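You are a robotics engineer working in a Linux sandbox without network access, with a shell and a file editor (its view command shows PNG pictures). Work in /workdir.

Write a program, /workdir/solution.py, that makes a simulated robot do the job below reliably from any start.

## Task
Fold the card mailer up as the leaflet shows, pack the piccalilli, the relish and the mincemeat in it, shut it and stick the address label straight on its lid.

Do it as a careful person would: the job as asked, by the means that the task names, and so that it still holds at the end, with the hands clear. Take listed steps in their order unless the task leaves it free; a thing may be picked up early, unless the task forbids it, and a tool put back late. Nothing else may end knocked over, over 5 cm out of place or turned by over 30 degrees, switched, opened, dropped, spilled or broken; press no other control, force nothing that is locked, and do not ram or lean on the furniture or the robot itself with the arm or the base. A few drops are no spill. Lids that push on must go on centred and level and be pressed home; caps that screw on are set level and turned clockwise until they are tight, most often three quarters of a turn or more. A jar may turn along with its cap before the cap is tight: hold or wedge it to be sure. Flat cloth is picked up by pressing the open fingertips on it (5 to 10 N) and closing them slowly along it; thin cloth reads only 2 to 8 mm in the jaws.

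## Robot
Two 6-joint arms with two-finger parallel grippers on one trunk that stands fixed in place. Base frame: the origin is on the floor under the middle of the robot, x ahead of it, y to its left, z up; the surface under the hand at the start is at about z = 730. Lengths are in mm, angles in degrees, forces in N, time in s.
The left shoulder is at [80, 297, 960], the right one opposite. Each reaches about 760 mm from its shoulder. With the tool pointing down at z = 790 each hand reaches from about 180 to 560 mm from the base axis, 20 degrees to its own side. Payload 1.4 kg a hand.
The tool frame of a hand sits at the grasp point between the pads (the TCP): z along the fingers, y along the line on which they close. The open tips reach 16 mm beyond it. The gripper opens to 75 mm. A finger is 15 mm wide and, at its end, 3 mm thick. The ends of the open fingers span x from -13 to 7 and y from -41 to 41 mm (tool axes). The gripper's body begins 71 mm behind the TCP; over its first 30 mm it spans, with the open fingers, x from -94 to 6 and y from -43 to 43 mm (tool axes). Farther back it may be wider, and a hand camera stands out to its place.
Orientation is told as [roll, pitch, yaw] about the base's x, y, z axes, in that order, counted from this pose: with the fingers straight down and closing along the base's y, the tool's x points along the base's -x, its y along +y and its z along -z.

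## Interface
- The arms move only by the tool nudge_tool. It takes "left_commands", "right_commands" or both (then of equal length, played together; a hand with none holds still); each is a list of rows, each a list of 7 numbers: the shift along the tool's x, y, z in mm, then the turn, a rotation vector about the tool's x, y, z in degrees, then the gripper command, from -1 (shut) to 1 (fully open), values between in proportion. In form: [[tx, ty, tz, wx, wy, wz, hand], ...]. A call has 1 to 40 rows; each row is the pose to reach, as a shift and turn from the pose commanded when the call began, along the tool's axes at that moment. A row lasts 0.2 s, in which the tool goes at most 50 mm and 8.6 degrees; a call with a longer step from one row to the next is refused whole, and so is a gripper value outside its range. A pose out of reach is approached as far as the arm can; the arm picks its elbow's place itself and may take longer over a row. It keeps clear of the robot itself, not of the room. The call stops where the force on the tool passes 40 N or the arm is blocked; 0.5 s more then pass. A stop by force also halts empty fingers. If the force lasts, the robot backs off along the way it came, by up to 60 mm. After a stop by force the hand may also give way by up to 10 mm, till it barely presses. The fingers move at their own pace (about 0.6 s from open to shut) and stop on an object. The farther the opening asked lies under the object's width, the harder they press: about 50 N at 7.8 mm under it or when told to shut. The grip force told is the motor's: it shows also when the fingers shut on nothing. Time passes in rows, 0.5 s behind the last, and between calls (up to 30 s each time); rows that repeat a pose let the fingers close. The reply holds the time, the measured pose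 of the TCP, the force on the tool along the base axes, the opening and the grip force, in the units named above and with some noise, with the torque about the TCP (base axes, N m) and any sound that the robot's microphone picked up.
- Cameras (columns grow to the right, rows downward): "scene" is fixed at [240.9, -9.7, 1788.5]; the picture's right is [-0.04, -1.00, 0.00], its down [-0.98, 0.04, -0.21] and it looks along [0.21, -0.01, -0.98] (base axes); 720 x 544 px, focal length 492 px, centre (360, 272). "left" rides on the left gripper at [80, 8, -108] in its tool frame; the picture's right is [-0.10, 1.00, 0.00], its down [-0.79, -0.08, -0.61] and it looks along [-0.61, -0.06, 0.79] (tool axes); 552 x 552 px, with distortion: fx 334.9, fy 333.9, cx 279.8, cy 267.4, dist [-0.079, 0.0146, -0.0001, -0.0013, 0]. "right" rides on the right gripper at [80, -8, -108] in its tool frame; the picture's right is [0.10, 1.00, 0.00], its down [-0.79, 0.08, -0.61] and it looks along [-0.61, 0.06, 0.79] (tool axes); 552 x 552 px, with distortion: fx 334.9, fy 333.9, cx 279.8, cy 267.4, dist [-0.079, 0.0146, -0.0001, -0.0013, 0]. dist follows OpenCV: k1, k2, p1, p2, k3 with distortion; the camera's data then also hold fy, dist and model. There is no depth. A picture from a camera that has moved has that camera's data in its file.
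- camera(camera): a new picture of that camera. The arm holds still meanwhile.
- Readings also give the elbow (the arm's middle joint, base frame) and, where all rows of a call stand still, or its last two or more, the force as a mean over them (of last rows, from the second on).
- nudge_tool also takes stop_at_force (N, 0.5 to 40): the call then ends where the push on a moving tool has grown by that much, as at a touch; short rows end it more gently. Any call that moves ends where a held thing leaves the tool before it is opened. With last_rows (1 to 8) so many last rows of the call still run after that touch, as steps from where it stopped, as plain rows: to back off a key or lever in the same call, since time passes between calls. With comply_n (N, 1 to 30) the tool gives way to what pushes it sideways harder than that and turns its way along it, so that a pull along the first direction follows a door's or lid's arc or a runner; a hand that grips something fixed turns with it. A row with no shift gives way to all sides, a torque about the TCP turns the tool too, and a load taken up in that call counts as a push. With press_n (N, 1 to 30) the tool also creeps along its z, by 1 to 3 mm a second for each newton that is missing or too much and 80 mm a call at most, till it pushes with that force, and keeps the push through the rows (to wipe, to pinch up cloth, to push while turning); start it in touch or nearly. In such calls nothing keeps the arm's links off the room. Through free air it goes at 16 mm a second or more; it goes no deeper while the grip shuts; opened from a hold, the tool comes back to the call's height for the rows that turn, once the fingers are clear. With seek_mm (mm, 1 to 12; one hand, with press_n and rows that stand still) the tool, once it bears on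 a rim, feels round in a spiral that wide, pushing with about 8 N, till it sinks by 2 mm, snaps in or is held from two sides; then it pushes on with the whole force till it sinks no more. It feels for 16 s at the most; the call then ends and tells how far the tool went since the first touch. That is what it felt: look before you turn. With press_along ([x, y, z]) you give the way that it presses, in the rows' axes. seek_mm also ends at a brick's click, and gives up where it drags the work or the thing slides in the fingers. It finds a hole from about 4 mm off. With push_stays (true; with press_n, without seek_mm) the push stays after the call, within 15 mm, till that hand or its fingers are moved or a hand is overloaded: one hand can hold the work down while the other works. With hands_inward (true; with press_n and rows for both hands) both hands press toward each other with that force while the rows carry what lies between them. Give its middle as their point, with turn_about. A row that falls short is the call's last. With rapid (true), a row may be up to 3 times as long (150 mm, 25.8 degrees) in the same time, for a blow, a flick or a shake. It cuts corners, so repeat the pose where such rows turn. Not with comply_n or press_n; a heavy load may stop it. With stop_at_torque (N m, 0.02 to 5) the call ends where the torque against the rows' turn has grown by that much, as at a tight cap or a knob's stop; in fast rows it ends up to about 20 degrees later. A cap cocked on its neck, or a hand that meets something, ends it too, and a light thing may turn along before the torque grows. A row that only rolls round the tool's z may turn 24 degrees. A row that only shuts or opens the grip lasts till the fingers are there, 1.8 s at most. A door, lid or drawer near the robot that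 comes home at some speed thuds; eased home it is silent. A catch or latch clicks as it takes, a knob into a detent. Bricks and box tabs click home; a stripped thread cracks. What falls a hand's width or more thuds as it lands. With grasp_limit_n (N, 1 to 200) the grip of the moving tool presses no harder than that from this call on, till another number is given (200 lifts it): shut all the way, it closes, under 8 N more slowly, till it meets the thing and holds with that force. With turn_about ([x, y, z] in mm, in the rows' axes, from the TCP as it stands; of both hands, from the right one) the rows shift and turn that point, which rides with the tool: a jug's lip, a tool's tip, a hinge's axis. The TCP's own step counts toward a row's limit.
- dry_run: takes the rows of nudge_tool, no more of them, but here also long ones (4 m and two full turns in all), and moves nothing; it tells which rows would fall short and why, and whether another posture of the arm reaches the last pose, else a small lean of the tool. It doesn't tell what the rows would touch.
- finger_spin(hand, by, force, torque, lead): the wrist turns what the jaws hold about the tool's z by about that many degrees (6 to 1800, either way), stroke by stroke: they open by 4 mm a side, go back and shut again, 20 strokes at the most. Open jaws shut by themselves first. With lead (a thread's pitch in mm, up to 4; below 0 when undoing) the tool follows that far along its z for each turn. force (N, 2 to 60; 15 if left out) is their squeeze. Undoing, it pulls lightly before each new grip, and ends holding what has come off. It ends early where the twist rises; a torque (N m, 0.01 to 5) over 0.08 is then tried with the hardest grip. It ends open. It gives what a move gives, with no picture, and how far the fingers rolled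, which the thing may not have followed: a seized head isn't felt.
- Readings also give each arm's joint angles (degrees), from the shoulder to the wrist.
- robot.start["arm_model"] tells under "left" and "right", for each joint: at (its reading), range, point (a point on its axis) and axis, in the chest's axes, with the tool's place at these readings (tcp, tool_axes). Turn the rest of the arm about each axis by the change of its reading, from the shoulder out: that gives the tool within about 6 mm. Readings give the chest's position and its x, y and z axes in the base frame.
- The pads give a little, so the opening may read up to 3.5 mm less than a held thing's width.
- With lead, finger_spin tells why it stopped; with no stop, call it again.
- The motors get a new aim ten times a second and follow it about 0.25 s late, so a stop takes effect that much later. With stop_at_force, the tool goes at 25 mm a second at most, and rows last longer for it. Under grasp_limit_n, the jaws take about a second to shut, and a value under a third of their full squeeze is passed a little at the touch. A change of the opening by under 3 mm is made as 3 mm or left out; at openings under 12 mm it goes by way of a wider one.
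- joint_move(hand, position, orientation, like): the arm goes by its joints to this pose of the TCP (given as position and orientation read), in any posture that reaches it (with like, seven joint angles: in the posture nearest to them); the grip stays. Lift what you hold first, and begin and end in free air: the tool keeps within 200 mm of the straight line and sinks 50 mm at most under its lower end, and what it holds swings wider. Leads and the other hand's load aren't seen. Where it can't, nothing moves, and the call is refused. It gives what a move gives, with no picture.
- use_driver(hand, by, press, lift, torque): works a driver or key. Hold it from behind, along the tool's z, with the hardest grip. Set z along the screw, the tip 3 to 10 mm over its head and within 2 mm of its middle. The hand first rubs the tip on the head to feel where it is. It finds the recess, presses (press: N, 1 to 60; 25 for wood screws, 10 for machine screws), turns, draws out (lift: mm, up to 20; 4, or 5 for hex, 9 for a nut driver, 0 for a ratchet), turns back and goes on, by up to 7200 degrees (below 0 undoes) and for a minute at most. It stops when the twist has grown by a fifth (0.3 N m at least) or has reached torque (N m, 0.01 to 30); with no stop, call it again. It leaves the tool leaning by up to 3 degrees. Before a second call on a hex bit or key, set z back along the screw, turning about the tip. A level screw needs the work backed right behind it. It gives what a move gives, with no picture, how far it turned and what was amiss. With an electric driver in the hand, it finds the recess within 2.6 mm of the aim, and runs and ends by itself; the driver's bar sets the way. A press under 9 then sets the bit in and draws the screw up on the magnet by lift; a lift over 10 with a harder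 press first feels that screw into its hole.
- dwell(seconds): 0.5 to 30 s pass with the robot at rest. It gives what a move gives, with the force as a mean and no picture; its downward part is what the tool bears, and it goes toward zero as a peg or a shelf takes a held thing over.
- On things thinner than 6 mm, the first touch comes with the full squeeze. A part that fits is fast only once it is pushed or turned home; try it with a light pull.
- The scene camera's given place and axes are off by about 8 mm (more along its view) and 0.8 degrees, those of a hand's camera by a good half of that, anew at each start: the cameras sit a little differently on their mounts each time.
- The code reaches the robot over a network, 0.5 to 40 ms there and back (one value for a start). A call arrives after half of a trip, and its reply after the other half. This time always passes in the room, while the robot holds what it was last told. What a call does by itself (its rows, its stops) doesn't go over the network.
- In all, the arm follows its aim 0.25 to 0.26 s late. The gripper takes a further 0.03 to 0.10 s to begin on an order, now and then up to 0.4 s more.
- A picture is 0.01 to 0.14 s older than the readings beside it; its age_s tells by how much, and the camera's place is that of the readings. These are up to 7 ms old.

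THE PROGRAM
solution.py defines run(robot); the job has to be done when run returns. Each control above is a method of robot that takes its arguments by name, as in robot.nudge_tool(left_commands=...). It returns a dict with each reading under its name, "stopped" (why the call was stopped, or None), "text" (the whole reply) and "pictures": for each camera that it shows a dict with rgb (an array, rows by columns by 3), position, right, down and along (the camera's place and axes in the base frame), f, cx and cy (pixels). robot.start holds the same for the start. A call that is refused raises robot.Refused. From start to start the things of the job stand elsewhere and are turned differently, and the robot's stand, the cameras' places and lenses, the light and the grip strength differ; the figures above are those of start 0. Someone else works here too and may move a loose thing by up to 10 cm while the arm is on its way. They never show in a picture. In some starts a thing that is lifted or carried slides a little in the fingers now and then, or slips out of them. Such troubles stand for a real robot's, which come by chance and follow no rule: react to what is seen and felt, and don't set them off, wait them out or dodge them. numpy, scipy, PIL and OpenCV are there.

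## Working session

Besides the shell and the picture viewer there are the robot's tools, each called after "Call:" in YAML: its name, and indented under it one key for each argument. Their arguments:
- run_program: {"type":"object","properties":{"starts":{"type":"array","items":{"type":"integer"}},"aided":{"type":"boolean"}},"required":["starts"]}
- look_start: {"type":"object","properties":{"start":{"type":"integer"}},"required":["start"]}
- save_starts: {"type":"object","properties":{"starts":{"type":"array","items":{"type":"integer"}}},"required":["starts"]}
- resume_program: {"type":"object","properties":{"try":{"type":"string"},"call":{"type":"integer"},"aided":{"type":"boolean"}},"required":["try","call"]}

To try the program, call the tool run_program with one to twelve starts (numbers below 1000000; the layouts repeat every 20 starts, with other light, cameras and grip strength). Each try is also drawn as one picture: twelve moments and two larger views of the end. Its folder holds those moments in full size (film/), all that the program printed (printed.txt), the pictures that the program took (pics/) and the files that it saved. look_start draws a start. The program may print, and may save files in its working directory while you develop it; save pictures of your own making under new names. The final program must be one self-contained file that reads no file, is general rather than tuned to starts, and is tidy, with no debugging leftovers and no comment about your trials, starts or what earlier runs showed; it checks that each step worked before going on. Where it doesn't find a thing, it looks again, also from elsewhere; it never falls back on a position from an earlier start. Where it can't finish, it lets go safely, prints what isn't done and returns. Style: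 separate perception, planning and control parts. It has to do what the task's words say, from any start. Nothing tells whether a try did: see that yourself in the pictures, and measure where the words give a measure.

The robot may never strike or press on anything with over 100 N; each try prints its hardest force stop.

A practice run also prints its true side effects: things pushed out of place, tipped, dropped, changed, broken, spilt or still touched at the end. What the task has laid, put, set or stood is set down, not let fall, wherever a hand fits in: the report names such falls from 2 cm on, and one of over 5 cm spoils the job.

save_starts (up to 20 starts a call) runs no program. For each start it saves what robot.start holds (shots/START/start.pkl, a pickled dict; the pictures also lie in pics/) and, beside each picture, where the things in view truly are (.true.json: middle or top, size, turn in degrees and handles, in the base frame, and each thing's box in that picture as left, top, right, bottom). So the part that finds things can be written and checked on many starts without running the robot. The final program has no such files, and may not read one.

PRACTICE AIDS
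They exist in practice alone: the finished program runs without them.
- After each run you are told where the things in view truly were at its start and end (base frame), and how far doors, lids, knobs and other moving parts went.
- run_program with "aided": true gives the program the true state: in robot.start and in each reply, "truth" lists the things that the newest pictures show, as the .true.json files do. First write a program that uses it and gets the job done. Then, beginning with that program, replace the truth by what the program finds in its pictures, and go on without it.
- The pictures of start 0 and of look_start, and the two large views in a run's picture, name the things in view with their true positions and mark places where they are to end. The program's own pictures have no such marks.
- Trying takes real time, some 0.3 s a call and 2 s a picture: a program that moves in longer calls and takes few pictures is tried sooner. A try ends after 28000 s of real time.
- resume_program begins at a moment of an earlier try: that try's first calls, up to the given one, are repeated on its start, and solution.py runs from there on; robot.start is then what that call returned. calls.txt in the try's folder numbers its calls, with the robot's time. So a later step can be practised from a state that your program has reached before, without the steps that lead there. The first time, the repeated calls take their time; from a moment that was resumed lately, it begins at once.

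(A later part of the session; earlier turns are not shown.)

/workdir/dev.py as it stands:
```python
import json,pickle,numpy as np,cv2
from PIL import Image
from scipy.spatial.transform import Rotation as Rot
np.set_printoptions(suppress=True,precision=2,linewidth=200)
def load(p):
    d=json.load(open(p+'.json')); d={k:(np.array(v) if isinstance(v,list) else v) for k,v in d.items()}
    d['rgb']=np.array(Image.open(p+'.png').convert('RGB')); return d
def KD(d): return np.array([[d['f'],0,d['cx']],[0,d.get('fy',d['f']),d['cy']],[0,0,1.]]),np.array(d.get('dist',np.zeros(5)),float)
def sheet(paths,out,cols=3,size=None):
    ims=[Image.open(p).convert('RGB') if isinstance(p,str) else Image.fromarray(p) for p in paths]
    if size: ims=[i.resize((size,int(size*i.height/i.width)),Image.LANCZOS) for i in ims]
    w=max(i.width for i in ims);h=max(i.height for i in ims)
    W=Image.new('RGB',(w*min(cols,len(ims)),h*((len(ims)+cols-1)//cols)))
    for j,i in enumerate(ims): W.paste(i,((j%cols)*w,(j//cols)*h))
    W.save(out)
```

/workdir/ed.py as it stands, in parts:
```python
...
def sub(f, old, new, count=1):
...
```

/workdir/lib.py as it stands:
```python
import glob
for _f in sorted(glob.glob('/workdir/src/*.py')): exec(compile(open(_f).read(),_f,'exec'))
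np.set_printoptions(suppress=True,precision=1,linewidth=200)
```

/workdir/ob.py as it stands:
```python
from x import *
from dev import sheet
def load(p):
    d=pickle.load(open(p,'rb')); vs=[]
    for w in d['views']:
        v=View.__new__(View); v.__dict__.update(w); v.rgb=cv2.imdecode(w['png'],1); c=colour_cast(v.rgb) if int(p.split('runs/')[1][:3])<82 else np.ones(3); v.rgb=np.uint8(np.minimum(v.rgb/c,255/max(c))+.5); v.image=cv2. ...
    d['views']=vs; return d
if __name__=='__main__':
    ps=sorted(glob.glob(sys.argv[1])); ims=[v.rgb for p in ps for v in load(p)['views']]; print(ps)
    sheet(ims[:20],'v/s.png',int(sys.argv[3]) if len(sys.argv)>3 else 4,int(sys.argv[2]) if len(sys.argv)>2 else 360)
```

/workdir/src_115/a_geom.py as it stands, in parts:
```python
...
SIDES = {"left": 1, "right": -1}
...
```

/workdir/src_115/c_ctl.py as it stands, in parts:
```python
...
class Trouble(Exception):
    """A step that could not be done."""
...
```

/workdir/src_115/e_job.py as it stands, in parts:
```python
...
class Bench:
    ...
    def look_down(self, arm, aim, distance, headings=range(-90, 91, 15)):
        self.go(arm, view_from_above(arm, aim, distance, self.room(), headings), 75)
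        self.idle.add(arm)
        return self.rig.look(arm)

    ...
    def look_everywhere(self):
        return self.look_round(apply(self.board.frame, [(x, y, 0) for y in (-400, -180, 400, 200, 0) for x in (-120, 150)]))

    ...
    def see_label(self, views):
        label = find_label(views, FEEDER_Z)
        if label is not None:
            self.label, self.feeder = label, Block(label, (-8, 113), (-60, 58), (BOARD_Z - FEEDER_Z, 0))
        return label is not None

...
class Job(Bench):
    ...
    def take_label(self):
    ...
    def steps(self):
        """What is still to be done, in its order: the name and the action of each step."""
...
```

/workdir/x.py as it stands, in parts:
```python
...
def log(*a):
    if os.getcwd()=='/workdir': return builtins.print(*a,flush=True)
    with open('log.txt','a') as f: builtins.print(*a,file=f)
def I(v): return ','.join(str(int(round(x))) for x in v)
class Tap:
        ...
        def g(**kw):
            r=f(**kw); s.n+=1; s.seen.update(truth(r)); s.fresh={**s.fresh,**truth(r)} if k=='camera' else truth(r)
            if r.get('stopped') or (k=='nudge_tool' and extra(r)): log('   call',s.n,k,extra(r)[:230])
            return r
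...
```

```bash
cd /workdir && cat > t.py <<'E'
from ed import sub
sub('e',('        for side in SIDES:\n            least = 90 if','                  ("shut the lid"'),'''        for side in SIDES:
            folds = self.tries[f"fold the {side} wing"]
            least = 180 if not folds else 90 if folds <= self.tries["open the lid again"] else 80
            steps.append((f"fold the {side} wing", not shut and angle[side + " lid wing"] < least, self.fold_wing, side))
        least = 44 if self.tries["fold the tuck flap"] else 180
        steps += [("fold the tuck flap", not shut and angle["tuck flap"] < least, self.fold_tuck),
''')
E
python t.py; cat src/b_see3.py; cat build.py
```

```text
# ----------------------------------------------------------------------
# Seeing the board, the jars and the label
# ----------------------------------------------------------------------

def patches(mask, least, bridge=1):
    """The convex outlines of a mask's larger patches; gaps of so many pixels do not part them."""
    mask = cv2.morphologyEx(np.uint8(mask), cv2.MORPH_OPEN, np.ones((3, 3)))
    mask = cv2.morphologyEx(mask, cv2.MORPH_CLOSE, np.ones((bridge, bridge)))
    outlines, _ = cv2.findContours(mask, cv2.RETR_EXTERNAL, cv2.CHAIN_APPROX_SIMPLE)
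    return [cv2.convexHull(outline)[:, 0] for outline in outlines if cv2.contourArea(outline) > least]


def rectangle(points):
    """The middle and heading of the rectangle round points on a level, and its sides, the shorter first."""
    (x, y), sides, angle = cv2.minAreaRect(np.float32(points[:, :2]))
    angle += 90 * (sides[0] > sides[1])
    return flat_pose(x, y, (angle + 90) % 180 - 90, points[0, 2]), np.sort(sides)


def find_board(views, blank):
    """The green board under the blank."""
    points = np.vstack([view.on_level(patch, BOARD_Z) for view in views for patch in patches(is_green(view.image), 6000)]
                       + [apply(blank, lift(BLANK, -THICK))])
    frame, (a, b) = rectangle(points[np.linalg.norm(points - blank[:3, 3], axis=1) < 700])
    return Block(frame, (-a / 2, a / 2), (-b / 2, b / 2), (TABLE_Z - BOARD_Z, 0))


def lid_colour(view, name):
    r, g, b = np.moveaxis(np.log(view.image + 10), -1, 0)
    return {"piccalilli": (2.5 * g - b - 1.5 * r > 0.5) & (r > g - 0.06), "relish": (r - 2 * g + b > 0.33) & (r - g > 0.45),
            "mincemeat": (b - r > 0.45) & (b - g > 0.3)}[name]


def jar_patches(view, name, board, feeder):
    """Patches that may be this jar, each joined with its neighbours: how much of a jar each would be, where it would
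    stand, and its outline."""
    found, parts = [], patches(lid_colour(view, name), 40, 7)
    for part in parts:
        ray = view.on_level(part, BOARD_Z + 28).mean(0) - view.pose[:3, 3]
        radius = JAR_RADIUS * view.f[0] / np.linalg.norm(ray)
        near = [other for other in parts if np.linalg.norm(other.mean(0) - part.mean(0)) < 1.6 * radius]
        patch = cv2.convexHull(np.vstack(near))[:, 0]
        place, share = view.on_level(patch, BOARD_Z + 28).mean(0), cv2.contourArea(patch) / (np.pi * radius ** 2)
        clear = board.distance(place) < 170 and not (feeder and feeder.distance(place) < 30)
        if 0.15 < share < 6 and ray @ view.pose[:3, 2] > 0 and clear:
            found.append((min(share, 1 / share + 0.3), place, patch))
    return found


def fit_jar(outlines, middle, tilt, spread):
    """The pose of the middle of a jar whose lid lies within the coloured outlines, where nothing grey hides it, as they
    lie within the jar; and the misfit."""
    ways = np.array([heading(h)[:2] for h in range(0, 360, 12)]).T
    rings = np.array([JAR_RADIUS * heading(h) + z * Z for z in (19, 11, -19) for h in range(0, 360, 10)])

    def placed(x):
        return pose(from_rotvec((*(tilt + x[3:]), 0)), middle + x[:3])

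    def hidden(view, x):
        lid = view.project(apply(placed(x), rings[:72]))
        pixels = lid[(lid @ ways).argmax(0)] - 2 * ways.T
        colours = view.sample(pixels)
        return np.ptp(colours, axis=1) <= 0.27 * colours.max(1)

    def misfit(x, unseen):
        parts = [x / spread]
        for (view, patch), unsure in zip(outlines, unseen):
            seen, reach = (patch @ ways).max(0), view.project(apply(placed(x), rings)) @ ways
            off = seen - np.clip(seen, np.where(unsure, -np.inf, reach[:72].max(0)), reach.max(0))
            parts.append(np.sign(off) * np.sqrt(2 * np.log1p(off ** 2 / 8)))
        return np.concatenate(parts)

    fit = least_squares(misfit, np.zeros(5), args=([False] * len(outlines),), max_nfev=15)
    fit = least_squares(misfit, fit.x, args=([hidden(view, fit.x) for view, _ in outlines],), max_nfev=10)
    return placed(fit.x), fit.cost / len(outlines)


Lie = namedtuple("Lie", "doubt height tilt height_spread tilt_spread")


def jar_lies(point, board, mailer, fallen):
    """The ways in which a jar may rest near a point: on the level, askew over the board's edge, or fallen."""
    x, y, _ = apply(inverse(board.frame), point)
    beyond = np.abs([x, y]) - board.half[:2]
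    inside = PANELS["base"].covers(apply(inverse(mailer.place), [point]))[0]
    level = CARD_Z if inside else BOARD_Z if beyond.max() < 8 else TABLE_Z
    lies = [Lie(0, level + 19, (0, 0), 1.2, 0.5), Lie(6, level + 19, (0, 0), 2, 12)]
    if -15 < beyond.max() < 35:
        outward = board.frame[:3, beyond.argmax()] * np.sign((x, y)[beyond.argmax()])
        lies.append(Lie(1, TABLE_Z + 25, 20 * np.cross(Z, outward)[:2], 1.2, 2))
    if fallen:
        lies.append(Lie(12, level + 70, (0, 0), 6, 12))
        lies += [Lie(2.5, level + 21, 90 * heading(h)[:2], 2, 20) for h in range(0, 360, 45)]
    return lies


def lid_showing(views, name, jar):
    """How brightly the lid's colour shows where the lid would be, if the jar's middle had this pose."""
    around = np.array([heading(h) for h in range(0, 360, 15)])
    points = apply(jar, np.vstack([JAR_RADIUS * around + 16.5 * Z, 16 * around + 19 * Z]))
    normals = np.vstack([around, 0 * around + Z]) @ jar[:3, :3].T
    shown = []
    for view in views:
        facing = normals @ unit(view.pose[:3, 3] - jar[:3, 3]) > 0.4
        shown += list(view.sample(view.project(points[facing]), view.image.max(2) * lid_colour(view, name)))
    return np.mean(shown)


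def find_jar(views, name, board, feeder, mailer, fallen):
    """The pose of a jar's foot and its misfit, or None."""
    found = [(*max(each, key=lambda f: f[0]), view) for view in views for each in [jar_patches(view, name, board, feeder)] if each]
    if not found:
        return None, np.inf
    most, place, *_ = max(found, key=lambda f: f[0])
    outlines = [(view, patch) for share, spot, patch, view in found if share > 0.6 * most and np.linalg.norm(spot - place) < 90]
    place = fit_jar(outlines, place - 9 * Z, (0, 0), vec(99, 99, 2, 0.5, 0.5))[0][:3, 3]
    best, least = None, np.inf
    for doubt, height, tilt, up, tip in jar_lies(place, board, mailer, fallen):
        if doubt < least:
            jar, misfit = fit_jar(outlines, vec(*place[:2], height), tilt, vec(99, 99, up, tip, tip))
            if misfit + doubt < least:
                best, least = jar, misfit + doubt
    if best[2, 2] > 0.7:
        best = pose(None, apply(best, JAR_GRIP - JAR_HEIGHT / 2 * Z) - JAR_GRIP)
    else:
        best = max((best, best @ pose(turn(X, 180))), key=partial(lid_showing, views, name)) @ pose(None, -JAR_HEIGHT / 2 * Z)
    return best, least + 30 * max(0.7 - most, 0)


LABEL = mirrored([(-31, 42.5), (31, 42.5)])
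LABEL_SKEW = 1.4  # a label that is held aslant turns back by this much as it comes to lie flat


def fit_label(view, guess):
    """The level pose near a guess that lays the label's outline on white edges, and the share of it that has such edges."""
    flat, direction = along_outline(LABEL, 3.0)
    points, outward, x = lift(flat), np.cross(Z, lift(direction)), np.zeros(6)
    spread = vec(20, 20, 0.3, 0.05, 0.05, 20)
    for reach in (7, 4, 2):
        steps = np.arange(-reach - 1.5, reach + 1.6, 0.25)
        lines = view.project(apply(guess @ twist(x), points[:, None] + steps[:, None] * outward[:, None]))
        white = view.sample(lines).min(2)
        drop = (white[:, :-12] - white[:, 12:]) * (white[:, :-12] > 0.8 * np.percentile(white, 95))
        drop = np.minimum(drop, white[:, :-12] - np.maximum.accumulate(white[:, :11:-1], 1)[:, ::-1] + 15)
        good = (drop.max(1) > 25) & view.inside(lines).all(1)
        pixels, along = lines[good, drop.argmax(1)[good] + 6], direction[good]
        along = np.subtract(*view.project(apply(guess @ twist(x), [points[good] + lift(along), points[good]])))
        normals = along[:, ::-1] * (1, -1) / np.linalg.norm(along, axis=1, keepdims=True)

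        def misfit(x):
            return np.r_[np.sum((view.project(apply(guess @ twist(x), points[good])) - pixels) * normals, 1), x / spread]

        fit = least_squares(misfit, x, loss="soft_l1", f_scale=reach / 6)
        x = fit.x
    return guess @ twist(x), np.sum(np.abs(fit.fun[:-6]) < 1) / len(points)


def held_skew(view, label, mailer):
    """By how many degrees a label, held at about this pose, is turned against the mailer; None if it is not there.
    It is judged by its free long edge, which stays straight when it bends."""
    pixels = view.project(apply(label, lift(np.mgrid[-10:30:4, -38:40:4].reshape(2, -1).T)))
    colours, white = view.sample(pixels), view.image.min(2)
    card = np.median(view.sample(view.project(apply(mailer.frames["lid"], PANELS["lid"].cloud))), 0)
    if np.mean(colours.min(1) > 0.75 * np.maximum(colours.max(1), card.max())) < 0.35:
        return None
    outlines = patches((white > 0.72 * np.percentile(colours.min(1), 85)) & (white > 0.75 * view.image.max(2)), 400, 5)
    eye = apply(inverse(label), view.pose[:3, 3])
    for patch in outlines:
        rays = view.rays(patch) @ label[:3, :3]
        corners = eye - rays * eye[2] / rays[:, 2:]
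        sides = corners - np.roll(corners, -1, 0)
        edge = sides[sides[:, 1] > 0.93 * np.linalg.norm(sides, axis=1)].sum(0)
        if np.linalg.norm(corners, axis=1).max() < 110 and 70 < np.linalg.norm(edge) < 115:
            x, y, _ = mailer.place[:3, :3].T @ label[:3, :3] @ edge
            return math.degrees(math.atan2(-x, y))
    return LABEL_SKEW


def find_label(views, z):
    """The pose of the label where it lies level at about this height, or None."""
    found = []
    for view in views:
        white = view.image.min(2)
        for share in (0.85, 0.72, 0.55):
            for patch in patches((white > share * white.max()) & (white > 0.75 * view.image.max(2)), 400, 5):
                guess, sides = rectangle(view.on_level(patch, z))
                if np.all(np.abs(sides / np.ptp(LABEL, axis=0) - 1) < 0.25):
                    label, seen = fit_label(view, guess)
                    found += [(seen / np.linalg.norm((label - view.pose)[:3, 3]), label)] * int(seen > 0.6)
    return max(found, key=lambda f: f[0])[1] if found else None
import glob,re,ast,sys
s=''.join(open(f).read() for f in sorted(glob.glob('/workdir/src/*.py')))
s=re.sub(r'^ *trace(_\w+)?\(.*\n','',s,flags=re.M)
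tree=ast.parse(s)
names=[n.name for n in ast.walk(tree) if isinstance(n,(ast.FunctionDef,ast.ClassDef))]+[t.id for n in tree.body if isinstance(n,ast.Assign) for t in ast.walk(n.targets[0]) if isinstance(t,ast.Name)]
print('unused',[n for n in names if len(re.findall(r'\b'+n+r'\b',s))<2 and n not in('run','__init__')],'lines',s.count('\n'),'long',sum(len(l)>130 for l in s.split('\n')))
open(sys.argv[1] if len(sys.argv)>1 else '/workdir/solution.py','w').write(s)
```

```bash
cd /workdir && grep -n "FEEDER_Z" src/a_geom.py src/b_see.py src/d_plan.py | head -3; cat > t.py <<'E'
from ed import sub
sub('b3','for share in (0.85, 0.72, 0.55):','for share in (0.95, 0.85, 0.72, 0.55):')
sub('e',('        rig, arm = self.rig, self.right\n        if not (self.see_label([self.look_down','        grasp, back ='),'''        rig, arm = self.rig, self.right
''')
sub('e','''            return
        self.take_label()
''','''            return
        if not (self.see_label([self.look_down(arm, self.label[:3, 3], 230)]) or self.see_label(self.look_everywhere())):
            raise Trouble("the label is not on its feeder")
        if self.is_labelled():
            return
        self.take_label()
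''')
sub('e','''    def see_stuck_label(self):''','''    def is_labelled(self):
        return np.linalg.norm((self.label - self.mailer.place)[:2, 3]) < 100

    def see_stuck_label(self):''')
sub('e','np.linalg.norm((self.label - mailer.place)[:2, 3]) > 100, self.stick_label','not self.is_labelled(), self.stick_label')
E
python t.py; python build.py v/chk.py; cat dev_solution.py | head -20; cmp dev_solution.py solution.py; cat sum.sh
```

```text
src/a_geom.py:18:TABLE_Z, BOARD_Z, CARD_Z, FEEDER_Z = 730.0, 739.0, 742.0, 814.0
unused [] lines 2974 long 7
import sys; sys.path.insert(0,'/workdir')
from x import *
def run(robot):
    HALT.add(('*',5)); finish(start(robot))
# usage: sum.sh run
for d in /workdir/runs/$1_*; do echo ${d##*start} $(grep -E "NOTE label" $d/log.txt | sed 's/NOTE//') $(grep "JAR.* in " $d/log.txt | tail -3 | sed -E 's/ JAR #[0-9]+ (.)... in ([^ ]+) .*err ([-0-9]+,[-0-9]+).*/\1 \2(\3)/') $(sed -n '/STEP fold the tuck/,/STEP shut/p' $d/log.txt | grep SEE | head -1 | grep -oE "[lr]lw=[0-9]+") $(grep "^STEP" $d/log.txt | sed -E 's/STEP //; s/ #.*//' | sort | uniq -c | awk '$1>1' | tr -s ' ' | tr '\n' ';') $(grep -E "^END" $d/log.txt | grep -oE "\['.*'\]|\[\]" | head -1 | cut -c1-30) $(grep -E "^END" $d/log.txt | grep -oE "[0-9.]+\)" | tr -d ')'); done
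```

Call:
run_program:
  starts: [364,340]
  aided: true

```text
start 364: the program ran to its end; ended at 1440 s after 662 calls; force stops 0; side effects: none; picture: runs/116_start364/film.png
truly, at the start (base frame, mm): card mailer middle [308.0, -75.0, 740.0], turned -90.0 degrees; piccalilli middle [305.0, 192.0, 758.0], turned 137.0 degrees; card mailer inside top [312.0, -75.0, 742.0], turned -90.0 degrees; relish middle [237.0, 204.0, 758.0], turned -174.0 degrees; mincemeat middle [543.0, 289.0, 758.0], turned -180.0 degrees; address label middle [424.0, -410.0, 814.0], turned -90.0 degrees; card mailer left inner wall middle [309.0, 101.0, 740.0], turned to -0.0 degrees (shut 90.0, open 0.0); card mailer right back ear middle [385.0, -185.0, 740.0], turned to 0.0 degrees (shut 90.0, open 0.0); card mailer left wall top middle [309.0, 72.0, 740.0], turned to -0.0 degrees (shut 90.0, open 0.0); card mailer right outer wall middle [308.0, -193.0, 740.0], turned to 0.0 degrees (shut 90.0, open 0.0); card mailer right wall top middle [308.0, -223.0, 740.0], turned to -0.0 degrees (shut 90.0, open 0.0); card mailer left outer wall middle [308.0, 42.0, 740.0], turned to 0.0 degrees (shut 90.0, open 0.0); card mailer back wall middle [386.0, -75.0, 740.0], turned to -0.0 degrees (shut 90.0, open 0.0); card mailer right inner wall middle [308.0, -252.0, 740.0], turned to -0.0 degrees (shut 90.0, open 0.0); parcel project board middle [375.0, -75.0, 734.0], turned -90.0 degrees; card mailer right lid wing middle [463.0, -174.0, 740.0], turned to 0.0 degrees (shut 90.0, open 0.0)
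truly, at the end (base frame, mm): address label middle [384.0, 24.0, 793.0], turned -92.0 degrees; label feeder middle [476.0, -411.0, 776.0], turned -90.0 degrees; card mailer left wall top middle [388.0, 130.0, 793.0], turned to 90.7 degrees (shut 90.0, open 0.0); card mailer left outer wall middle [388.0, 133.0, 767.0], turned to 89.5 degrees (shut 90.0, open 0.0); card mailer left lid wing middle [388.0, 121.0, 772.0], turned to 92.8 degrees (shut 90.0, open 0.0)
truly, parts that move: card mailer left inner wall turns from 90 (shut) to 0 (open) degrees: -0 at the start, -0 to 109 on the way, 88.5 at the end; card mailer right back ear turns from 90 (shut) to 0 (open) degrees: 0 at the start, -33.7 to 159.6 on the way, 89.4 at the end; card mailer left wall top turns from 90 (shut) to 0 (open) degrees: -0 at the start, -0.4 to 99.3 on the way, 90.7 at the end; card mailer right outer wall turns from 90 (shut) to 0 (open) degrees: 0 at the start, 0 to 90.5 on the way, 89.5 at the end; card mailer right wall top turns from 90 (shut) to 0 (open) degrees: -0 at the start, -0 to 98.6 on the way, 88.4 at the end; card mailer left outer wall turns from 90 (shut) to 0 (open) degrees: 0 at the start, -1 to 90.5 on the way, 89.5 at the end; card mailer back wall turns from 90 (shut) to 0 (open) degrees: -0 at the start, -0 to 150.4 on the way, 91.2 at the end; card mailer right inner wall turns from 90 (shut) to 0 (open) degrees: -0 at the start, -0 to 108.4 on the way, 90.9 at the end

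start 340: the program ran to its end; ended at 1369 s after 631 calls; force stops 0; side effects: none; picture: runs/116_start340/film.png
truly, at the start (base frame, mm): card mailer middle [388.0, 18.0, 740.0], turned -90.0 degrees; piccalilli middle [343.0, 281.0, 758.0], turned -60.0 degrees; card mailer inside top [392.0, 18.0, 742.0], turned -90.0 degrees; relish middle [478.0, 359.0, 758.0], turned -90.0 degrees; mincemeat middle [662.0, 334.0, 755.0], turned 23.0 degrees; address label middle [506.0, -316.0, 814.0], turned -90.0 degrees; card mailer left inner wall middle [387.0, 195.0, 740.0], turned to -0.0 degrees (shut 90.0, open 0.0); card mailer left wall top middle [387.0, 166.0, 740.0], turned to -0.0 degrees (shut 90.0, open 0.0); card mailer left front ear middle [311.0, 127.0, 740.0], turned to -0.0 degrees (shut 90.0, open 0.0); card mailer left outer wall middle [388.0, 136.0, 740.0], turned to 0.0 degrees (shut 90.0, open 0.0); card mailer left back ear middle [464.0, 128.0, 740.0], turned to 0.0 degrees (shut 90.0, open 0.0); card mailer front wall middle [311.0, 18.0, 740.0], turned to 0.0 degrees (shut 90.0, open 0.0); label feeder middle [558.0, -316.0, 776.0], turned -90.0 degrees; card mailer right inner wall middle [389.0, -158.0, 740.0], turned to -0.0 degrees (shut 90.0, open 0.0); card mailer left lid wing middle [543.0, 118.0, 740.0], turned to 0.0 degrees (shut 90.0, open 0.0); parcel project board middle [455.0, 19.0, 734.0], turned -90.0 degrees
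truly, at the end (base frame, mm): address label middle [386.0, 30.0, 793.0], turned -107.0 degrees; label feeder middle [559.0, -316.0, 776.0], turned -89.0 degrees; card mailer left wall top middle [385.0, 128.0, 793.0], turned to 91.4 degrees (shut 90.0, open 0.0); card mailer left outer wall middle [385.0, 132.0, 767.0], turned to 89.5 degrees (shut 90.0, open 0.0); card mailer left lid wing middle [385.0, 119.0, 772.0], turned to 93.7 degrees (shut 90.0, open 0.0)
truly, parts that move: card mailer left inner wall turns from 90 (shut) to 0 (open) degrees: -0 at the start, -0 to 110.4 on the way, 87.8 at the end; card mailer left wall top turns from 90 (shut) to 0 (open) degrees: -0 at the start, -0.3 to 99.3 on the way, 91.4 at the end; card mailer left front ear turns from 90 (shut) to 0 (open) degrees: -0 at the start, -2.2 to 160.4 on the way, 89.4 at the end; card mailer left outer wall turns from 90 (shut) to 0 (open) degrees: 0 at the start, -2.5 to 90.5 on the way, 89.5 at the end; card mailer left back ear turns from 90 (shut) to 0 (open) degrees: 0 at the start, -42 to 158.7 on the way, 89.4 at the end; card mailer front wall turns from 90 (shut) to 0 (open) degrees: 0 at the start, 0 to 135.5 on the way, 89.3 at the end; card mailer right inner wall turns from 90 (shut) to 0 (open) degrees: -0 at the start, -0 to 108.5 on the way, 95.2 at the end; card mailer left lid wing turns from 90 (shut) to 0 (open) degrees: 0 at the start, 0 to 161.8 on the way, 93.7 at the end
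```

```bash
cd /workdir && sed -n '/STEP stick/,$p' runs/116_start340/log.txt | cut -c1-260; echo; sed -n '/STEP stick/,$p' runs/116_start364/log.txt | cut -c1-260; ls runs/116_start340/pics | grep png | tail -12; ls runs/116_start340 | grep -E "held|label|skew"; cat x.py | head -120
```

```text
STEP stick the label on #589 t=1261 real=1848 cpu=77
 LABEL True err -1,0,2,1 0
  at t=1278 r 119,-357,81 m 6,-3,3 F 0,0,0 w44 
  got t=1282 r 105,-354,113 m -4,-1,-10 F 0,0,0 w0 
 NOTE skew -5.5250627036363635
 NOTE skew 3.755985443955829
  hold t=1308 l 17,6,55 m -1,1,0 F 0,0,-9 w0 lwt=91
 SEE #625 M382,41,740 y-92 t0 bw=91 fw=89 lbe=89 lfe=89 lin=88 llw=94 low=90 lwt=91 lid=92 rfe=89 rin=95 rlw=93 row=90 rwt=84 | err -1,-1,1 lid~85 rwt~90 rin~90
 NOTE label [  2.2  -8.9  53.9  -0.1  -0.7 -16. ]
END #631 t=1369 real=2028 [] M382,41,740 y-92 t0 bw=91 fw=89 lbe=89 lfe=89 lin=88 llw=94 low=90 lwt=91 lid=92 rbe=89 rfe=89 rin=95 rlw=93 row=90 rwt=84 tf=88 [('397,31,761', -121.0, 0), ('379,-7,761', -180.0, 0), ('382,89,761', -69.0, 0), ('386,30,793', -107.0

STEP stick the label on #624 t=1334 real=1928 cpu=82
 LABEL True err 1,0,1,0 0
  at t=1352 r 31,-455,76 m 0,-2,-1 F -1,0,1 w44 lfe=89
  got t=1356 r 28,-456,126 m 1,-2,3 F 0,0,0 w0 
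 NOTE skew -0.47449440326764786
 NOTE skew 2.524867221127965
  hold t=1379 l 18,5,56 m 0,0,1 F 0,0,-8 w0 lid=92
 SEE #657 M386,42,740 y-91 t0 bw=91 fw=89 lfe=89 lin=88 llw=93 low=90 lwt=91 lid=92 rbe=89 rfe=89 rin=91 rlw=92 row=90 rwt=88 tf=88 | err -1,0,0 tf~84 rlw~67
 NOTE label [ -4.6 -10.9  56.3   0.   -0.   -1.8]
END #662 t=1440 real=2077 [] M386,42,740 y-91 t0 bw=91 fw=89 lbe=89 lfe=89 lin=88 llw=93 low=90 lwt=91 lid=92 rbe=89 rfe=89 rin=91 rlw=92 row=90 rwt=88 tf=88 [('404,29,761', -179.0, 0), ('379,-5,761', 137.0, 0), ('385,87,761', 92.0, 0), ('384,24,793', -92.0, 3
589_right.png
606_left.png
607_right.png
643_left.png
644_right.png
646_right.png
660_left.png
662_left.png
680_left.png
681_right.png
682_left.png
685_right.png
held_label0605.pkl
held_label0607.pkl
label0071.pkl
label0591.pkl
# helpers for experiments only
import sys; sys.path.insert(0,'/workdir')
import lib
from lib import *
import pickle, json, builtins, os, time, glob, traceback
QUIET=set(); HALT=set(); REAL=set()
def truth(r):
    return {t['name'].replace('card mailer ','').replace('card mailer','M'):t for t in r.get('truth',[])}
KEYS=['time','_position','_orientation','_ft_force','_moment','_width','_grip_force','_joint','_elbow','chest','joints allow','mean force','stops so far']
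def extra(r): return ' | '.join(l for l in r['text'].split('\n') if not any(k in l.split(':')[0] for k in KEYS))
def log(*a):
    if os.getcwd()=='/workdir': return builtins.print(*a,flush=True)
    with open('log.txt','a') as f: builtins.print(*a,file=f)
def I(v): return ','.join(str(int(round(x))) for x in v)
class Tap:
    """counts calls so that a saved state can be resumed"""
    def __init__(s,robot,n=0): s._r=robot; s.n=n; s.start=robot.start; s.Refused=robot.Refused; s.seen=truth(robot.start); s.fresh={}
    def __getattr__(s,k):
        f=getattr(s._r,k)
        def g(**kw):
            r=f(**kw); s.n+=1; s.seen.update(truth(r)); s.fresh={**s.fresh,**truth(r)} if k=='camera' else truth(r)
            if r.get('stopped') or (k=='nudge_tool' and extra(r)): log('   call',s.n,k,extra(r)[:230])
            return r
        return g
class Fake:
    def __init__(s,n): s.n=n; s.t=0; s.fresh={}
    def camera(s,camera): return {}
    def dwell(s,seconds): s.t+=seconds; s.n+=1
def fake_send(self,commands,**o):
    rows=max(len(c) for c in commands.values()); self.robot.t+=rows*.2+.5; self.robot.n+=1; self.clicks+=1
    for a,c in commands.items():
        g=min(platform_gap(t,a.opening) for t in c)
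        if g<3: log('   PLATFORM gap',a.hand,round(g))
        b=self.other(a); g=arms_margin(a,np.array(c),a.opening,Stance(b,b.told[None],b.opening)).min()
        if g<-10: log('   ARMS',a.hand,round(g),self.robot.n)
        a.told=c[-1]; a.q=a.cal.motor_angles(a.kin.solve(a.wanted),a.lead); a.width=41 if o.get('grasp_limit_n')==30 or (a.opening==0 and a.width==41) else a.opening
    self.reply={**self.reply,'time':round(self.robot.t,1),'truth':[],'stopped':None}
def go_fake(): Rig.send=fake_send; Rig.note=lambda s,r: r; Rig.look=lambda s,a: type("V",(),{"pose":a.pose@a.cal.mount}); lib.find_board=lambda v,p: Block(p,(-130.5,264),(-430,430),(-12,-3)); lib.find_label=lambda v,z: shifted(SHUTTING_PLACE,LABEL_SPOT)
def isfake(job): return isinstance(job.rig.robot,Fake)
def save(job,name):
    if isfake(job): return
    r=job.rig.robot; job.rig.robot=None; job.seen=r.seen; rep=job.rig.reply; job.rig.reply={k:v for k,v in rep.items() if k!='pictures'}
    for a in job.rig.arms.values():
        if a.cal.ends: a.cal.ends[0].rgb=a.cal.ends[0].image=None
    pickle.dump((job,r.n),open(f'at{r.n}.pkl','wb')); job.rig.robot=r; job.rig.reply=rep
def restore(robot,run,call,start='*'):
    job,n=pickle.load(open(glob.glob(f'/workdir/runs/{run:03d}_*start{start}')[0]+f'/at{call}.pkl','rb'))
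    job.tries=getattr(job,"tries",Counter()); job.count=Counter()
    for name in re.findall(rf'STEP (.*) #{call} ',open(glob.glob(f'/workdir/runs/{run:03d}_*start{start}')[0]+'/log.txt').read())[-1:]: job.tries[name]-=int(job.tries[name]>0)
    job.upset=getattr(job,'upset',getattr(job,'dropped',set())); job.last_roll=getattr(job,'last_roll',None); job.last_step=getattr(job,'last_step',None)
    for a in job.rig.arms.values(): a.casts=getattr(a,'casts',[np.ones(3)])
    if robot is None: job.rig.robot=Fake(n); job.rig.robot.seen=job.seen; go_fake()
    else: job.rig.robot=Tap(robot,n); job.rig.note(robot.start); job.rig.robot.seen={**job.seen,**job.rig.robot.seen}
    return job
def layout(s):
    seen={}
    for f in glob.glob(f'/workdir/shots/{s}/pics/*.true.json'):
        d=json.load(open(f)); seen.update(truth({'truth':d if isinstance(d,list) else d.get('things',d)}))
    return seen
def fake_job(s):
    r=Fake(0); r.start=pickle.load(open(f'/workdir/shots/{s}/start.pkl','rb')); r.seen=layout(s); go_fake()
    job=Job(r); [(a.cal.set(x),a.restart()) for a,x in zip((job.left,job.right),pickle.load(open('/workdir/v/xs.pkl','rb')).get(int(s),[]))]; job.mailer=Mailer(true_place(r.seen)); job.D=np.eye(4); job.park(job.left,job.right); job.explore()
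    return job
ab=lambda n:{'lid':'lid','left inner wall':'lin','right inner wall':'rin'}.get(n) or ''.join(w[0] for w in n.split())
def state(T):
    m=T.get('M')
    return (f"M{I(m['centre'])} y{m['yaw']:.0f} t{m['tilt']:.0f} " if m else '')+' '.join(f"{ab(n)}={t:.0f}" for n,t in sorted(true_angles(T).items()) if abs(t)>1.4)
def at(R,p,pt=(0,0,16)): return pose(R,np.asarray(p,float)-R@np.asarray(pt,float))
def felt(a):
    tool,points,axes=a.kin.chain(a.links)
    J=np.cross(axes,apply(tool,a.tip)-points)/1000
    lag=a.lag; eff=a.STIFFNESS*(lag-a.FRICTION*a.way); s=a.STIFFNESS*a.FRICTION
    return np.linalg.lstsq(J/s[:,None],eff/s,rcond=None)[0]
_last={}
def changes(job):
    out=[]
    for t in state(job.rig.robot.fresh).split():
        k=t.split('=')[0] if '=' in t else t[0]
        if _last.get(k)!=t: out.append(t)
        _last[k]=t
    return ' '.join(out)
def trace(job,a,s=''):
    if isfake(job) or s.strip() in QUIET: return
    log(' ',s,f't={job.rig.reply["time"]:.0f}',a.hand[0],I(apply(inverse(job.mailer.place),a.at)),'m',I(a.miss),'F',I(felt(a)),f'w{a.width:.0f}',changes(job))
def describe(t):
    z=t[:3,2]; lean=float(lean_of(t[:3,:3])); tw=math.degrees(math.atan2(z[1],z[0]))
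    R=turn(np.cross(heading(tw),Z),lean).T@t[:3,:3]@TOOL_DOWN if lean>.1 else t[:3,:3]@TOOL_DOWN
    return f"{yaw_of(R):.0f}/{lean:.0f}/{tw if lean>.1 else 0:.0f}"
def trace_plan(arm,cost,*paths):
    log('   plan',arm.hand[0],f'{cost:.0f}',*([] if 'plan' in QUIET else ['|'+describe(p[0])+(' '+describe(p[-1]) if len(p)>1 else '') for p in paths]))
class Halt(BaseException): pass
T0=time.time()
def trace_step(job,name):
    save(job,name); log('STEP',name,f'#{job.rig.robot.n} t={job.rig.reply["time"]:.0f} real={time.time()-T0:.0f} cpu={time.process_time():.0f}')
    job.count=getattr(job,'count',Counter()); job.count[name]+=1
    if name in HALT or (name,job.count[name]) in HALT or ('*',job.count[name]) in HALT: raise Halt
lib.trace_error=lambda e: isinstance(e,Trouble) or log('CRASH',traceback.format_exc()[-700:])
lib.trace_fit=lambda a: a>.75 or log(' NOTE agreement',round(a,2))
lib.trace,lib.trace_plan,lib.trace_step=trace,trace_plan,trace_step
lib.print=lambda *a: (log('PRINT',*a),os.getcwd()=='/workdir' or builtins.print(*a))
# ---------------------------------------------------------------- truth stand-ins
def true_place(T):
    m=T['M']; ax=[math.degrees(math.atan2(*(np.array(T[n]['axis'][1::-1])*s)))-90 for n,s in(('front wall',1),('back wall',-1)) if n in T and 'axis' in T[n]]
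    return flat_pose(*m['centre'][:2],np.mean(ax) if ax else m['yaw']+90,CARD_Z)
def true_angles(T):
    A={n:t['now'] for n,t in T.items() if n in PANELS and 'now' in t}
    R=true_place(T)[:3,:3] if 'M' in T else np.eye(3)
    for s,k in SIDES.items():
        for e,g in (('front',-1),('back',1)):
            if f'{s} {e} ear' in A: a=k*np.array(T[f'{s} {e} ear']['axis'])@R; A.setdefault(e+' wall',math.degrees(math.atan2(g*a[2],a[0])))
    for s,k in SIDES.items():
        if s+' lid wing' in A and 'back wall' in A: a=k*np.array(T[s+' lid wing']['axis'])@R; A.setdefault('lid',(math.degrees(math.atan2(a[2],a[0]))+60)%360-60-A['back wall'])
    return A
def true_jar(job,n):
    t=job.rig.robot.seen[n]; return pose(None,apply(job.D,vec(*t['centre'])-19*Z))
def true_label(job):
    t=job.rig.robot.seen['address label']; return job.D@flat_pose(*t['centre'][:2],t['yaw']+90,t['centre'][2])
def keep(job,kind,views,**more):
    if isfake(job): return
    r=job.rig.robot; vs=[{**{k:v for k,v in w.__dict__.items() if k in('f','centre','dist','given','pose','hand','width')},'png':cv2.imencode('.png',w.rgb,[cv2.IMWRITE_PNG_COMPRESSION,1])[1]} for w in views]
```

```bash
cd /workdir && grep -n "held" x.py | cut -c1-400; ls *.py | tr '\n' ' '; cat > t.py <<'E'
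from ob import *
ims=[]
for p in sorted(glob.glob('runs/116_*/held_label*.pkl')):
    d=load(p); v=d['views'][0]; print(p,list(d))
    ims.append(cv2.resize(v.rgb[:280,130:410],None,fx=2,fy=2,interpolation=cv2.INTER_CUBIC))
sheet(ims,'v/s.png',4,460)
E
python t.py
```

```text
161:_wrap('label',_label,_after_label); _wrap('jar',_jar,_after_jar); _wrap('mailer',_mailer,_after_mailer); _wrap('held_label',lambda *a:0)
build.py col.py dev.py dev_resume.py dev_solution.py ed.py fj.py fm.py lagck.py lay.py lib.py mont.py ob.py rg.py rgs.py sh.py solution.py sw.py t.py t2.py tab.py tab2.py x.py runs/116_start340/held_label0605.pkl ['views', 'mailer', 'fresh', 'seen', 'D', 'jars', 'label', 'board', 'hands', 'args']
runs/116_start340/held_label0607.pkl ['views', 'mailer', 'fresh', 'seen', 'D', 'jars', 'label', 'board', 'hands', 'args']
runs/116_start364/held_label0638.pkl ['views', 'mailer', 'fresh', 'seen', 'D', 'jars', 'label', 'board', 'hands', 'args']
runs/116_start364/held_label0640.pkl ['views', 'mailer', 'fresh', 'seen', 'D', 'jars', 'label', 'board', 'hands', 'args']
```

View /workdir/v/s.png

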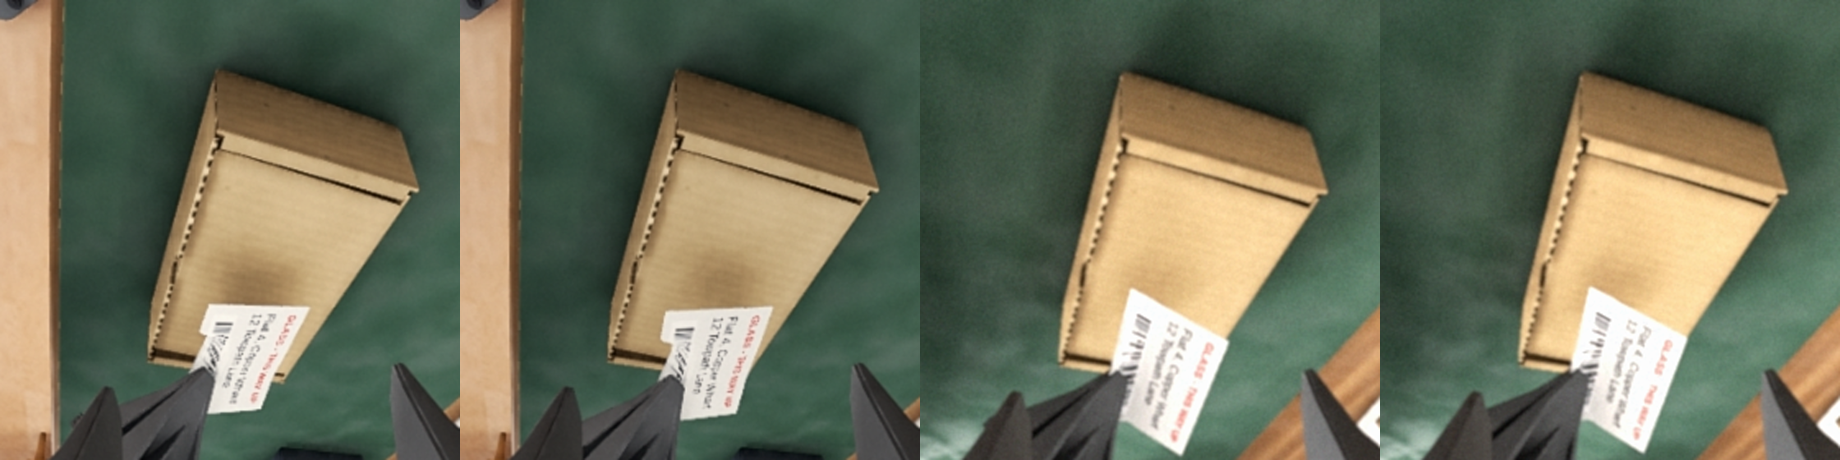

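```bash
cd /workdir && grep -n -B1 -A6 "^LABEL_" src/d_plan.py | head -40; cat > t.py <<'E'
from ob import *
for p in sorted(glob.glob('runs/11[256]_*/held_label*.pkl')+glob.glob('runs/10[29]_*/held_label*.pkl')):
    d=load(p); t=d['fresh'].get('address label'); 
    log_=open(p.rsplit('/',1)[0]+'/log.txt').read()
    a=re.findall(r'  at t=\d+ r \S+ m (\S+) F (\S+)',log_); g=re.findall(r'  got t=\d+ r \S+ m (\S+) F (\S+)',log_); e=re.findall(r'LABEL True err (\S+)',log_); n=re.findall(r'NOTE label \[(.*)\]',log_)
    if p==sorted(glob.glob(p.rsplit('/',1)[0]+'/held_label*'))[0]: print(p[5:17],t and (I(t['centre']),round(t['yaw']),round(t['tilt'])),I(d['label'][:3,3]),a[-1],g[-1],e[-1],n and n[-1].split()[-1])
d=load('runs/116_start340/held_label0605.pkl'); print(d['fresh']['address label']); print(d['hands'])
E
python t.py; sed -n 590,608p runs/116_start340/calls.txt | cut -c1-150; ls runs/116_start340/film
```

```text
749-
750:LABEL_HEADING = 45
751:LABEL_GRASP = pose(tool_axes(LABEL_HEADING - 90, 64, LABEL_HEADING), (-19, 0, 0)) @ pose(None, -fingertip(0, 0))
752:LABEL_IN_HAND = inverse(LABEL_GRASP) @ about(vec(-19, 0, 0), heading(LABEL_HEADING + 90), 27)
753:LABEL_SPOT = vec(0, -20, 53)
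754:LABEL_SLIDE = flat_pose(4, 3, 1.8, 0)
102_start305 ('382,27,848', -89, 46) 410,-376,815 ('0,-1,2', '0,-1,0') ('0,-1,-2', '0,0,1') 1,0,1,0 -0.4
102_start306 ('384,11,846', -88, 34) 498,-344,815 ('-6,3,-1', '1,0,0') ('6,-4,2', '0,0,0') 0,1,1,1 2.3
102_start307 ('373,24,849', -90, 59) 474,-316,815 ('1,-1,1', '0,0,0') ('0,1,-3', '-1,-1,0') -1,0,1,0 0.4
102_start311 ('378,19,846', -86, 54) 514,-366,815 ('-1,2,-2', '1,0,0') ('4,-2,5', '0,0,0') 1,2,1,1 -1.4
102_start312 ('382,17,846', -92, 41) 557,-436,815 ('-1,1,-2', '1,-1,0') ('0,-2,0', '0,0,0') -2,-1,1,0 0.6
102_start315 ('391,15,841', -85, 19) 512,-313,815 ('1,0,2', '0,0,0') ('-5,3,-9', '-1,-1,0') 0,1,1,0 0.7
102_start317 ('378,23,850', -90, 47) 508,-328,815 ('1,1,-1', '1,0,0') ('-1,0,-6', '0,0,0') 2,0,1,0 -0.8
102_start318 ('378,20,851', -88, 61) 454,-442,816 ('0,-1,0', '1,0,0') ('-1,0,3', '1,0,0') 0,0,2,0 1.7
102_start319 ('461,-482,814', -91, 0) 457,-483,816 ('-1,-2,1', '0,-1,1') ('0,-3,1', '1,0,0') 1,-1,2,0 1.5
102_start320 ('380,20,847', -88, 38) 505,-314,816 ('3,-2,2', '2,1,0') ('-1,1,-7', '0,0,0') 1,0,2,1 -3.7
102_start321 ('379,15,833', -84, 31) 408,-459,815 ('0,0,-1', '0,0,1') ('1,-3,4', '1,1,0') -1,0,1,0 7.4
109_start316 ('380,17,846', -90, 32) 399,-387,815 ('0,-1,1', '1,0,0') ('1,2,2', '0,-1,1') -1,0,1,-1 []
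109_start321 ('380,21,851', -88, 48) 408,-459,815 ('1,1,1', '0,0,1') ('1,-2,1', '0,0,0') -1,1,1,0 0.8
109_start322 ('383,19,841', -91, 19) 460,-366,815 ('0,0,0', '1,0,0') ('3,-2,-1', '0,0,0') -1,-1,1,-1 -0.1
109_start323 ('372,26,856', -89, 61) 460,-343,815 ('2,-3,3', '0,0,0') ('1,-1,-3', '-1,0,0') 0,0,1,0 1.1
109_start324 ('374,26,848', -81, 54) 425,-409,816 ('1,1,1', '0,0,0') ('0,0,0', '0,0,0') 1,1,2,0 1.5
109_start328 ('382,21,843', -89, 37) 455,-382,815 ('0,2,-1', '1,0,0') ('3,-1,1', '-1,0,0') 0,1,1,-1 2.5
109_start329 ('380,25,846', -90, 35) 456,-384,815 ('-1,0,0', '1,0,0') ('3,-1,1', '0,0,0') 0,-1,1,0 -0.8
109_start333 ('375,21,845', -91, 33) 454,-405,814 ('0,0,2', '0,0,0') ('1,0,0', '0,0,0') -1,0,0,0 0.2
109_start334 ('382,22,850', -89, 42) 474,-437,816 ('1,-1,-1', '1,-1,1') ('0,-1,1', '0,0,1') 2,0,2,0 -1.3
109_start340 ('377,21,843', -91, 29) 506,-315,815 ('3,-2,3', '1,0,0') ('-4,-2,-8', '1,1,0') 0,0,1,1 -2.
112_start345 ('379,22,850', -91, 52) 409,-374,814 ('0,0,1', '1,0,0') ('2,2,3', '0,0,0') 2,0,0,0 2.5
112_start346 ('378,20,838', -89, 30) 495,-346,816 ('1,0,1', '0,-1,0') ('0,-2,-7', '0,0,1') -1,-1,2,1 1.5
112_start350 ('380,22,848', -90, 53) 497,-491,815 ('0,0,-1', '0,0,1') ('1,-1,3', '1,0,0') 2,1,1,0 0.3
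112_start351 ('377,24,845', -87, 40) 512,-369,816 ('-3,1,-2', '2,0,0') ('4,-3,4', '1,0,0') -1,0,2,0 0.5
112_start352 ('378,20,836', -91, 28) 558,-436,816 ('2,-1,1', '-1,0,0') ('1,-4,1', '0,0,0') -2,0,2,0 -1.6
112_start354 ('384,18,837', -89, 29) 474,-439,815 ('0,-1,0', '0,0,1') ('2,0,1', '0,0,0') 3,0,1,0 -0.4
112_start355 ('385,26,850', -91, 30) 510,-313,817 ('1,-1,0', '0,0,0') ('-3,-1,-10', '0,0,0') -2,1,3,0 -0.7
112_start356 ('380,27,850', -88, 51) 402,-388,815 ('0,0,1', '2,1,0') ('1,1,2', '1,0,0') 0,1,1,-1 0.8
112_start357 ('371,25,854', -76, 64) 507,-326,815 ('2,0,0', '0,0,0') ('-1,-1,-7', '0,0,1') 2,1,1,0 4.
112_start359 ('375,18,842', -88, 47) 459,-483,816 ('0,0,-1', '1,-1,1') ('0,-3,2', '0,0,0') 1,0,2,0 -0.8
115_start360 ('382,19,846', -90, 34) 505,-315,815 ('3,-2,2', '1,0,0') ('-4,1,-6', '0,0,0') 1,1,1,0 -0.9
115_start361 ('381,23,849', -90, 34) 409,-461,815 ('0,0,0', '0,0,1') ('4,-5,4', '-1,0,0') -1,-1,1,0 -0.7
115_start362 ('381,14,837', -90, 29) 458,-365,814 ('0,0,1', '0,0,0') ('1,-3,-2', '0,1,0') -1,0,0,-1 0.5
115_start363 ('382,25,844', -82, 22) 461,-343,816 ('0,0,3', '0,0,0') ('2,-2,-1', '0,0,0') 1,0,2,0 0.6
115_start367 ('380,25,846', -90, 39) 474,-317,815 ('-2,-1,-2', '1,0,0') ('8,-3,3', '-1,-1,0') -2,0,1,0 0.7
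115_start368 ('382,24,847', -91, 23) 454,-383,816 ('0,0,0', '0,0,-1') ('2,-1,0', '0,0,0') -1,0,2,-1 -0.9
115_start369 ('377,24,848', -91, 43) 456,-382,815 ('1,-2,2', '1,0,0') ('2,0,0', '0,-1,0') 0,0,1,0 -1.6
115_start373 ('382,17,849', -92, 34) 455,-406,814 ('2,3,1', '-1,-1,1') ('1,-2,-1', '0,-1,1') -1,0,0,0 -1.8
115_start378 ('379,27,847', -86, 49) 454,-440,815 ('-1,0,1', '-1,0,1') ('-1,-3,2', '1,0,0') 1,-1,1,0 0.1
116_start340 ('372,24,840', -93, 18) 506,-316,816 ('6,-3,3', '0,0,0') ('-4,-1,-10', '0,0,0') -1,0,2,1 -16.
116_start364 ('380,28,845', -90, 42) 424,-410,815 ('0,-2,-1', '-1,0,1') ('1,-2,3', '0,0,0') 1,0,1,0 -1.8
{'name': 'address label', 'centre': [372.0, 24.0, 840.0], 'size': [85.0, 62.0, 0.0], 'yaw': -93.0, 'tilt': 18, 'foot_top_z': [820.0, 859.0]}
{'left': (array([[ -0.34,   0.93,   0.16, 331.73],
       [  0.84,   0.37,  -0.39, 163.48],
       [ -0.42,   0.  ,  -0.91, 961.83],
       [  0.  ,   0.  ,   0.  ,   1.  ]]), 74.9), 'right': (array([[ -0.66,   0.34,   0.67, 347.54],
       [  0.75,   0.29,   0.6 ,   7.72],
       [  0.01,   0.9 ,  -0.44, 850.03],
       [  0.  ,   0.  ,   0.  ,   1.  ]]), 0.3)}
590 1266.9 s nudge_tool
591 1266.9 s camera
592 1271.4 s nudge_tool
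593 1272.5 s nudge_tool
594 1273.7 s nudge_tool
595 1274.8 s nudge_tool
596 1275.9 s nudge_tool
597 1277.1 s nudge_tool
598 1278.2 s nudge_tool
599 1279.6 s nudge_tool
600 1282.5 s nudge_tool
601 1289.9 s nudge_tool
602 1291.0 s nudge_tool
603 1292.2 s nudge_tool
604 1293.3 s nudge_tool
605 1293.3 s camera
606 1294.7 s nudge_tool
607 1294.8 s camera
608 1296.0 s nudge_tool
00_0s.png
01_40s.png
02_91s.png
03_138s.png
04_204s.png
05_283s.png
06_462s.png
07_652s.png
08_854s.png
09_1006s.png
10_1180s.png
11_1369s.png
```

```bash
cd /workdir && cat > t.py <<'E'
from ob import *
ims=[]
def z(im,y,x,s): return cv2.resize(im[y:y+s,x:x+s],(460,460),interpolation=cv2.INTER_CUBIC)
v=load('runs/116_start340/held_label0605.pkl')['views'][0]; ims.append(z(v.rgb,160,225,115))
v=load('runs/116_start340/label0591.pkl')['views'][0]; ims.append(z(v.rgb,0,100,360))
im=cv2.imread('runs/116_start340/pics/685_right.png')[...,::-1]; ims.append(z(im,0,100,360))
for r in ('102_start321','112_start357','102_start320','115_start363','102_start315'):
    v=load(sorted(glob.glob(f'runs/{r}/held_label*.pkl'))[0])['views'][0]; ims.append(z(v.rgb,160,225,125))
sheet(ims,'v/s.png',4,440)
E
python t.py; sed -n '/def settle/,/def grip/p' src/c_ctl.py
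```

```text
    def settle(self, arm, within=0.8):
        """Brings a free hand closer to the pose wanted."""
        for _ in range(3):
            if np.linalg.norm(arm.pose[:3, 3] - arm.wanted[:3, 3]) < within:
                break
            arm.correct()
            self.play({arm: [arm.wanted]})
        arm.trim = arm.trim * 0.5

    def creep(self, arm, tools):
        """Goes through poses that lie in a line, making up at each what the hand lacked at the one before."""
        for tool in tools:
            self.move(arm, tool, step=10, rest=1)
            if abs(arm.miss[2]) > 9:
                return False
            arm.insist()
        return True

    def grip(self, arm, width, rows=3, **options):
```

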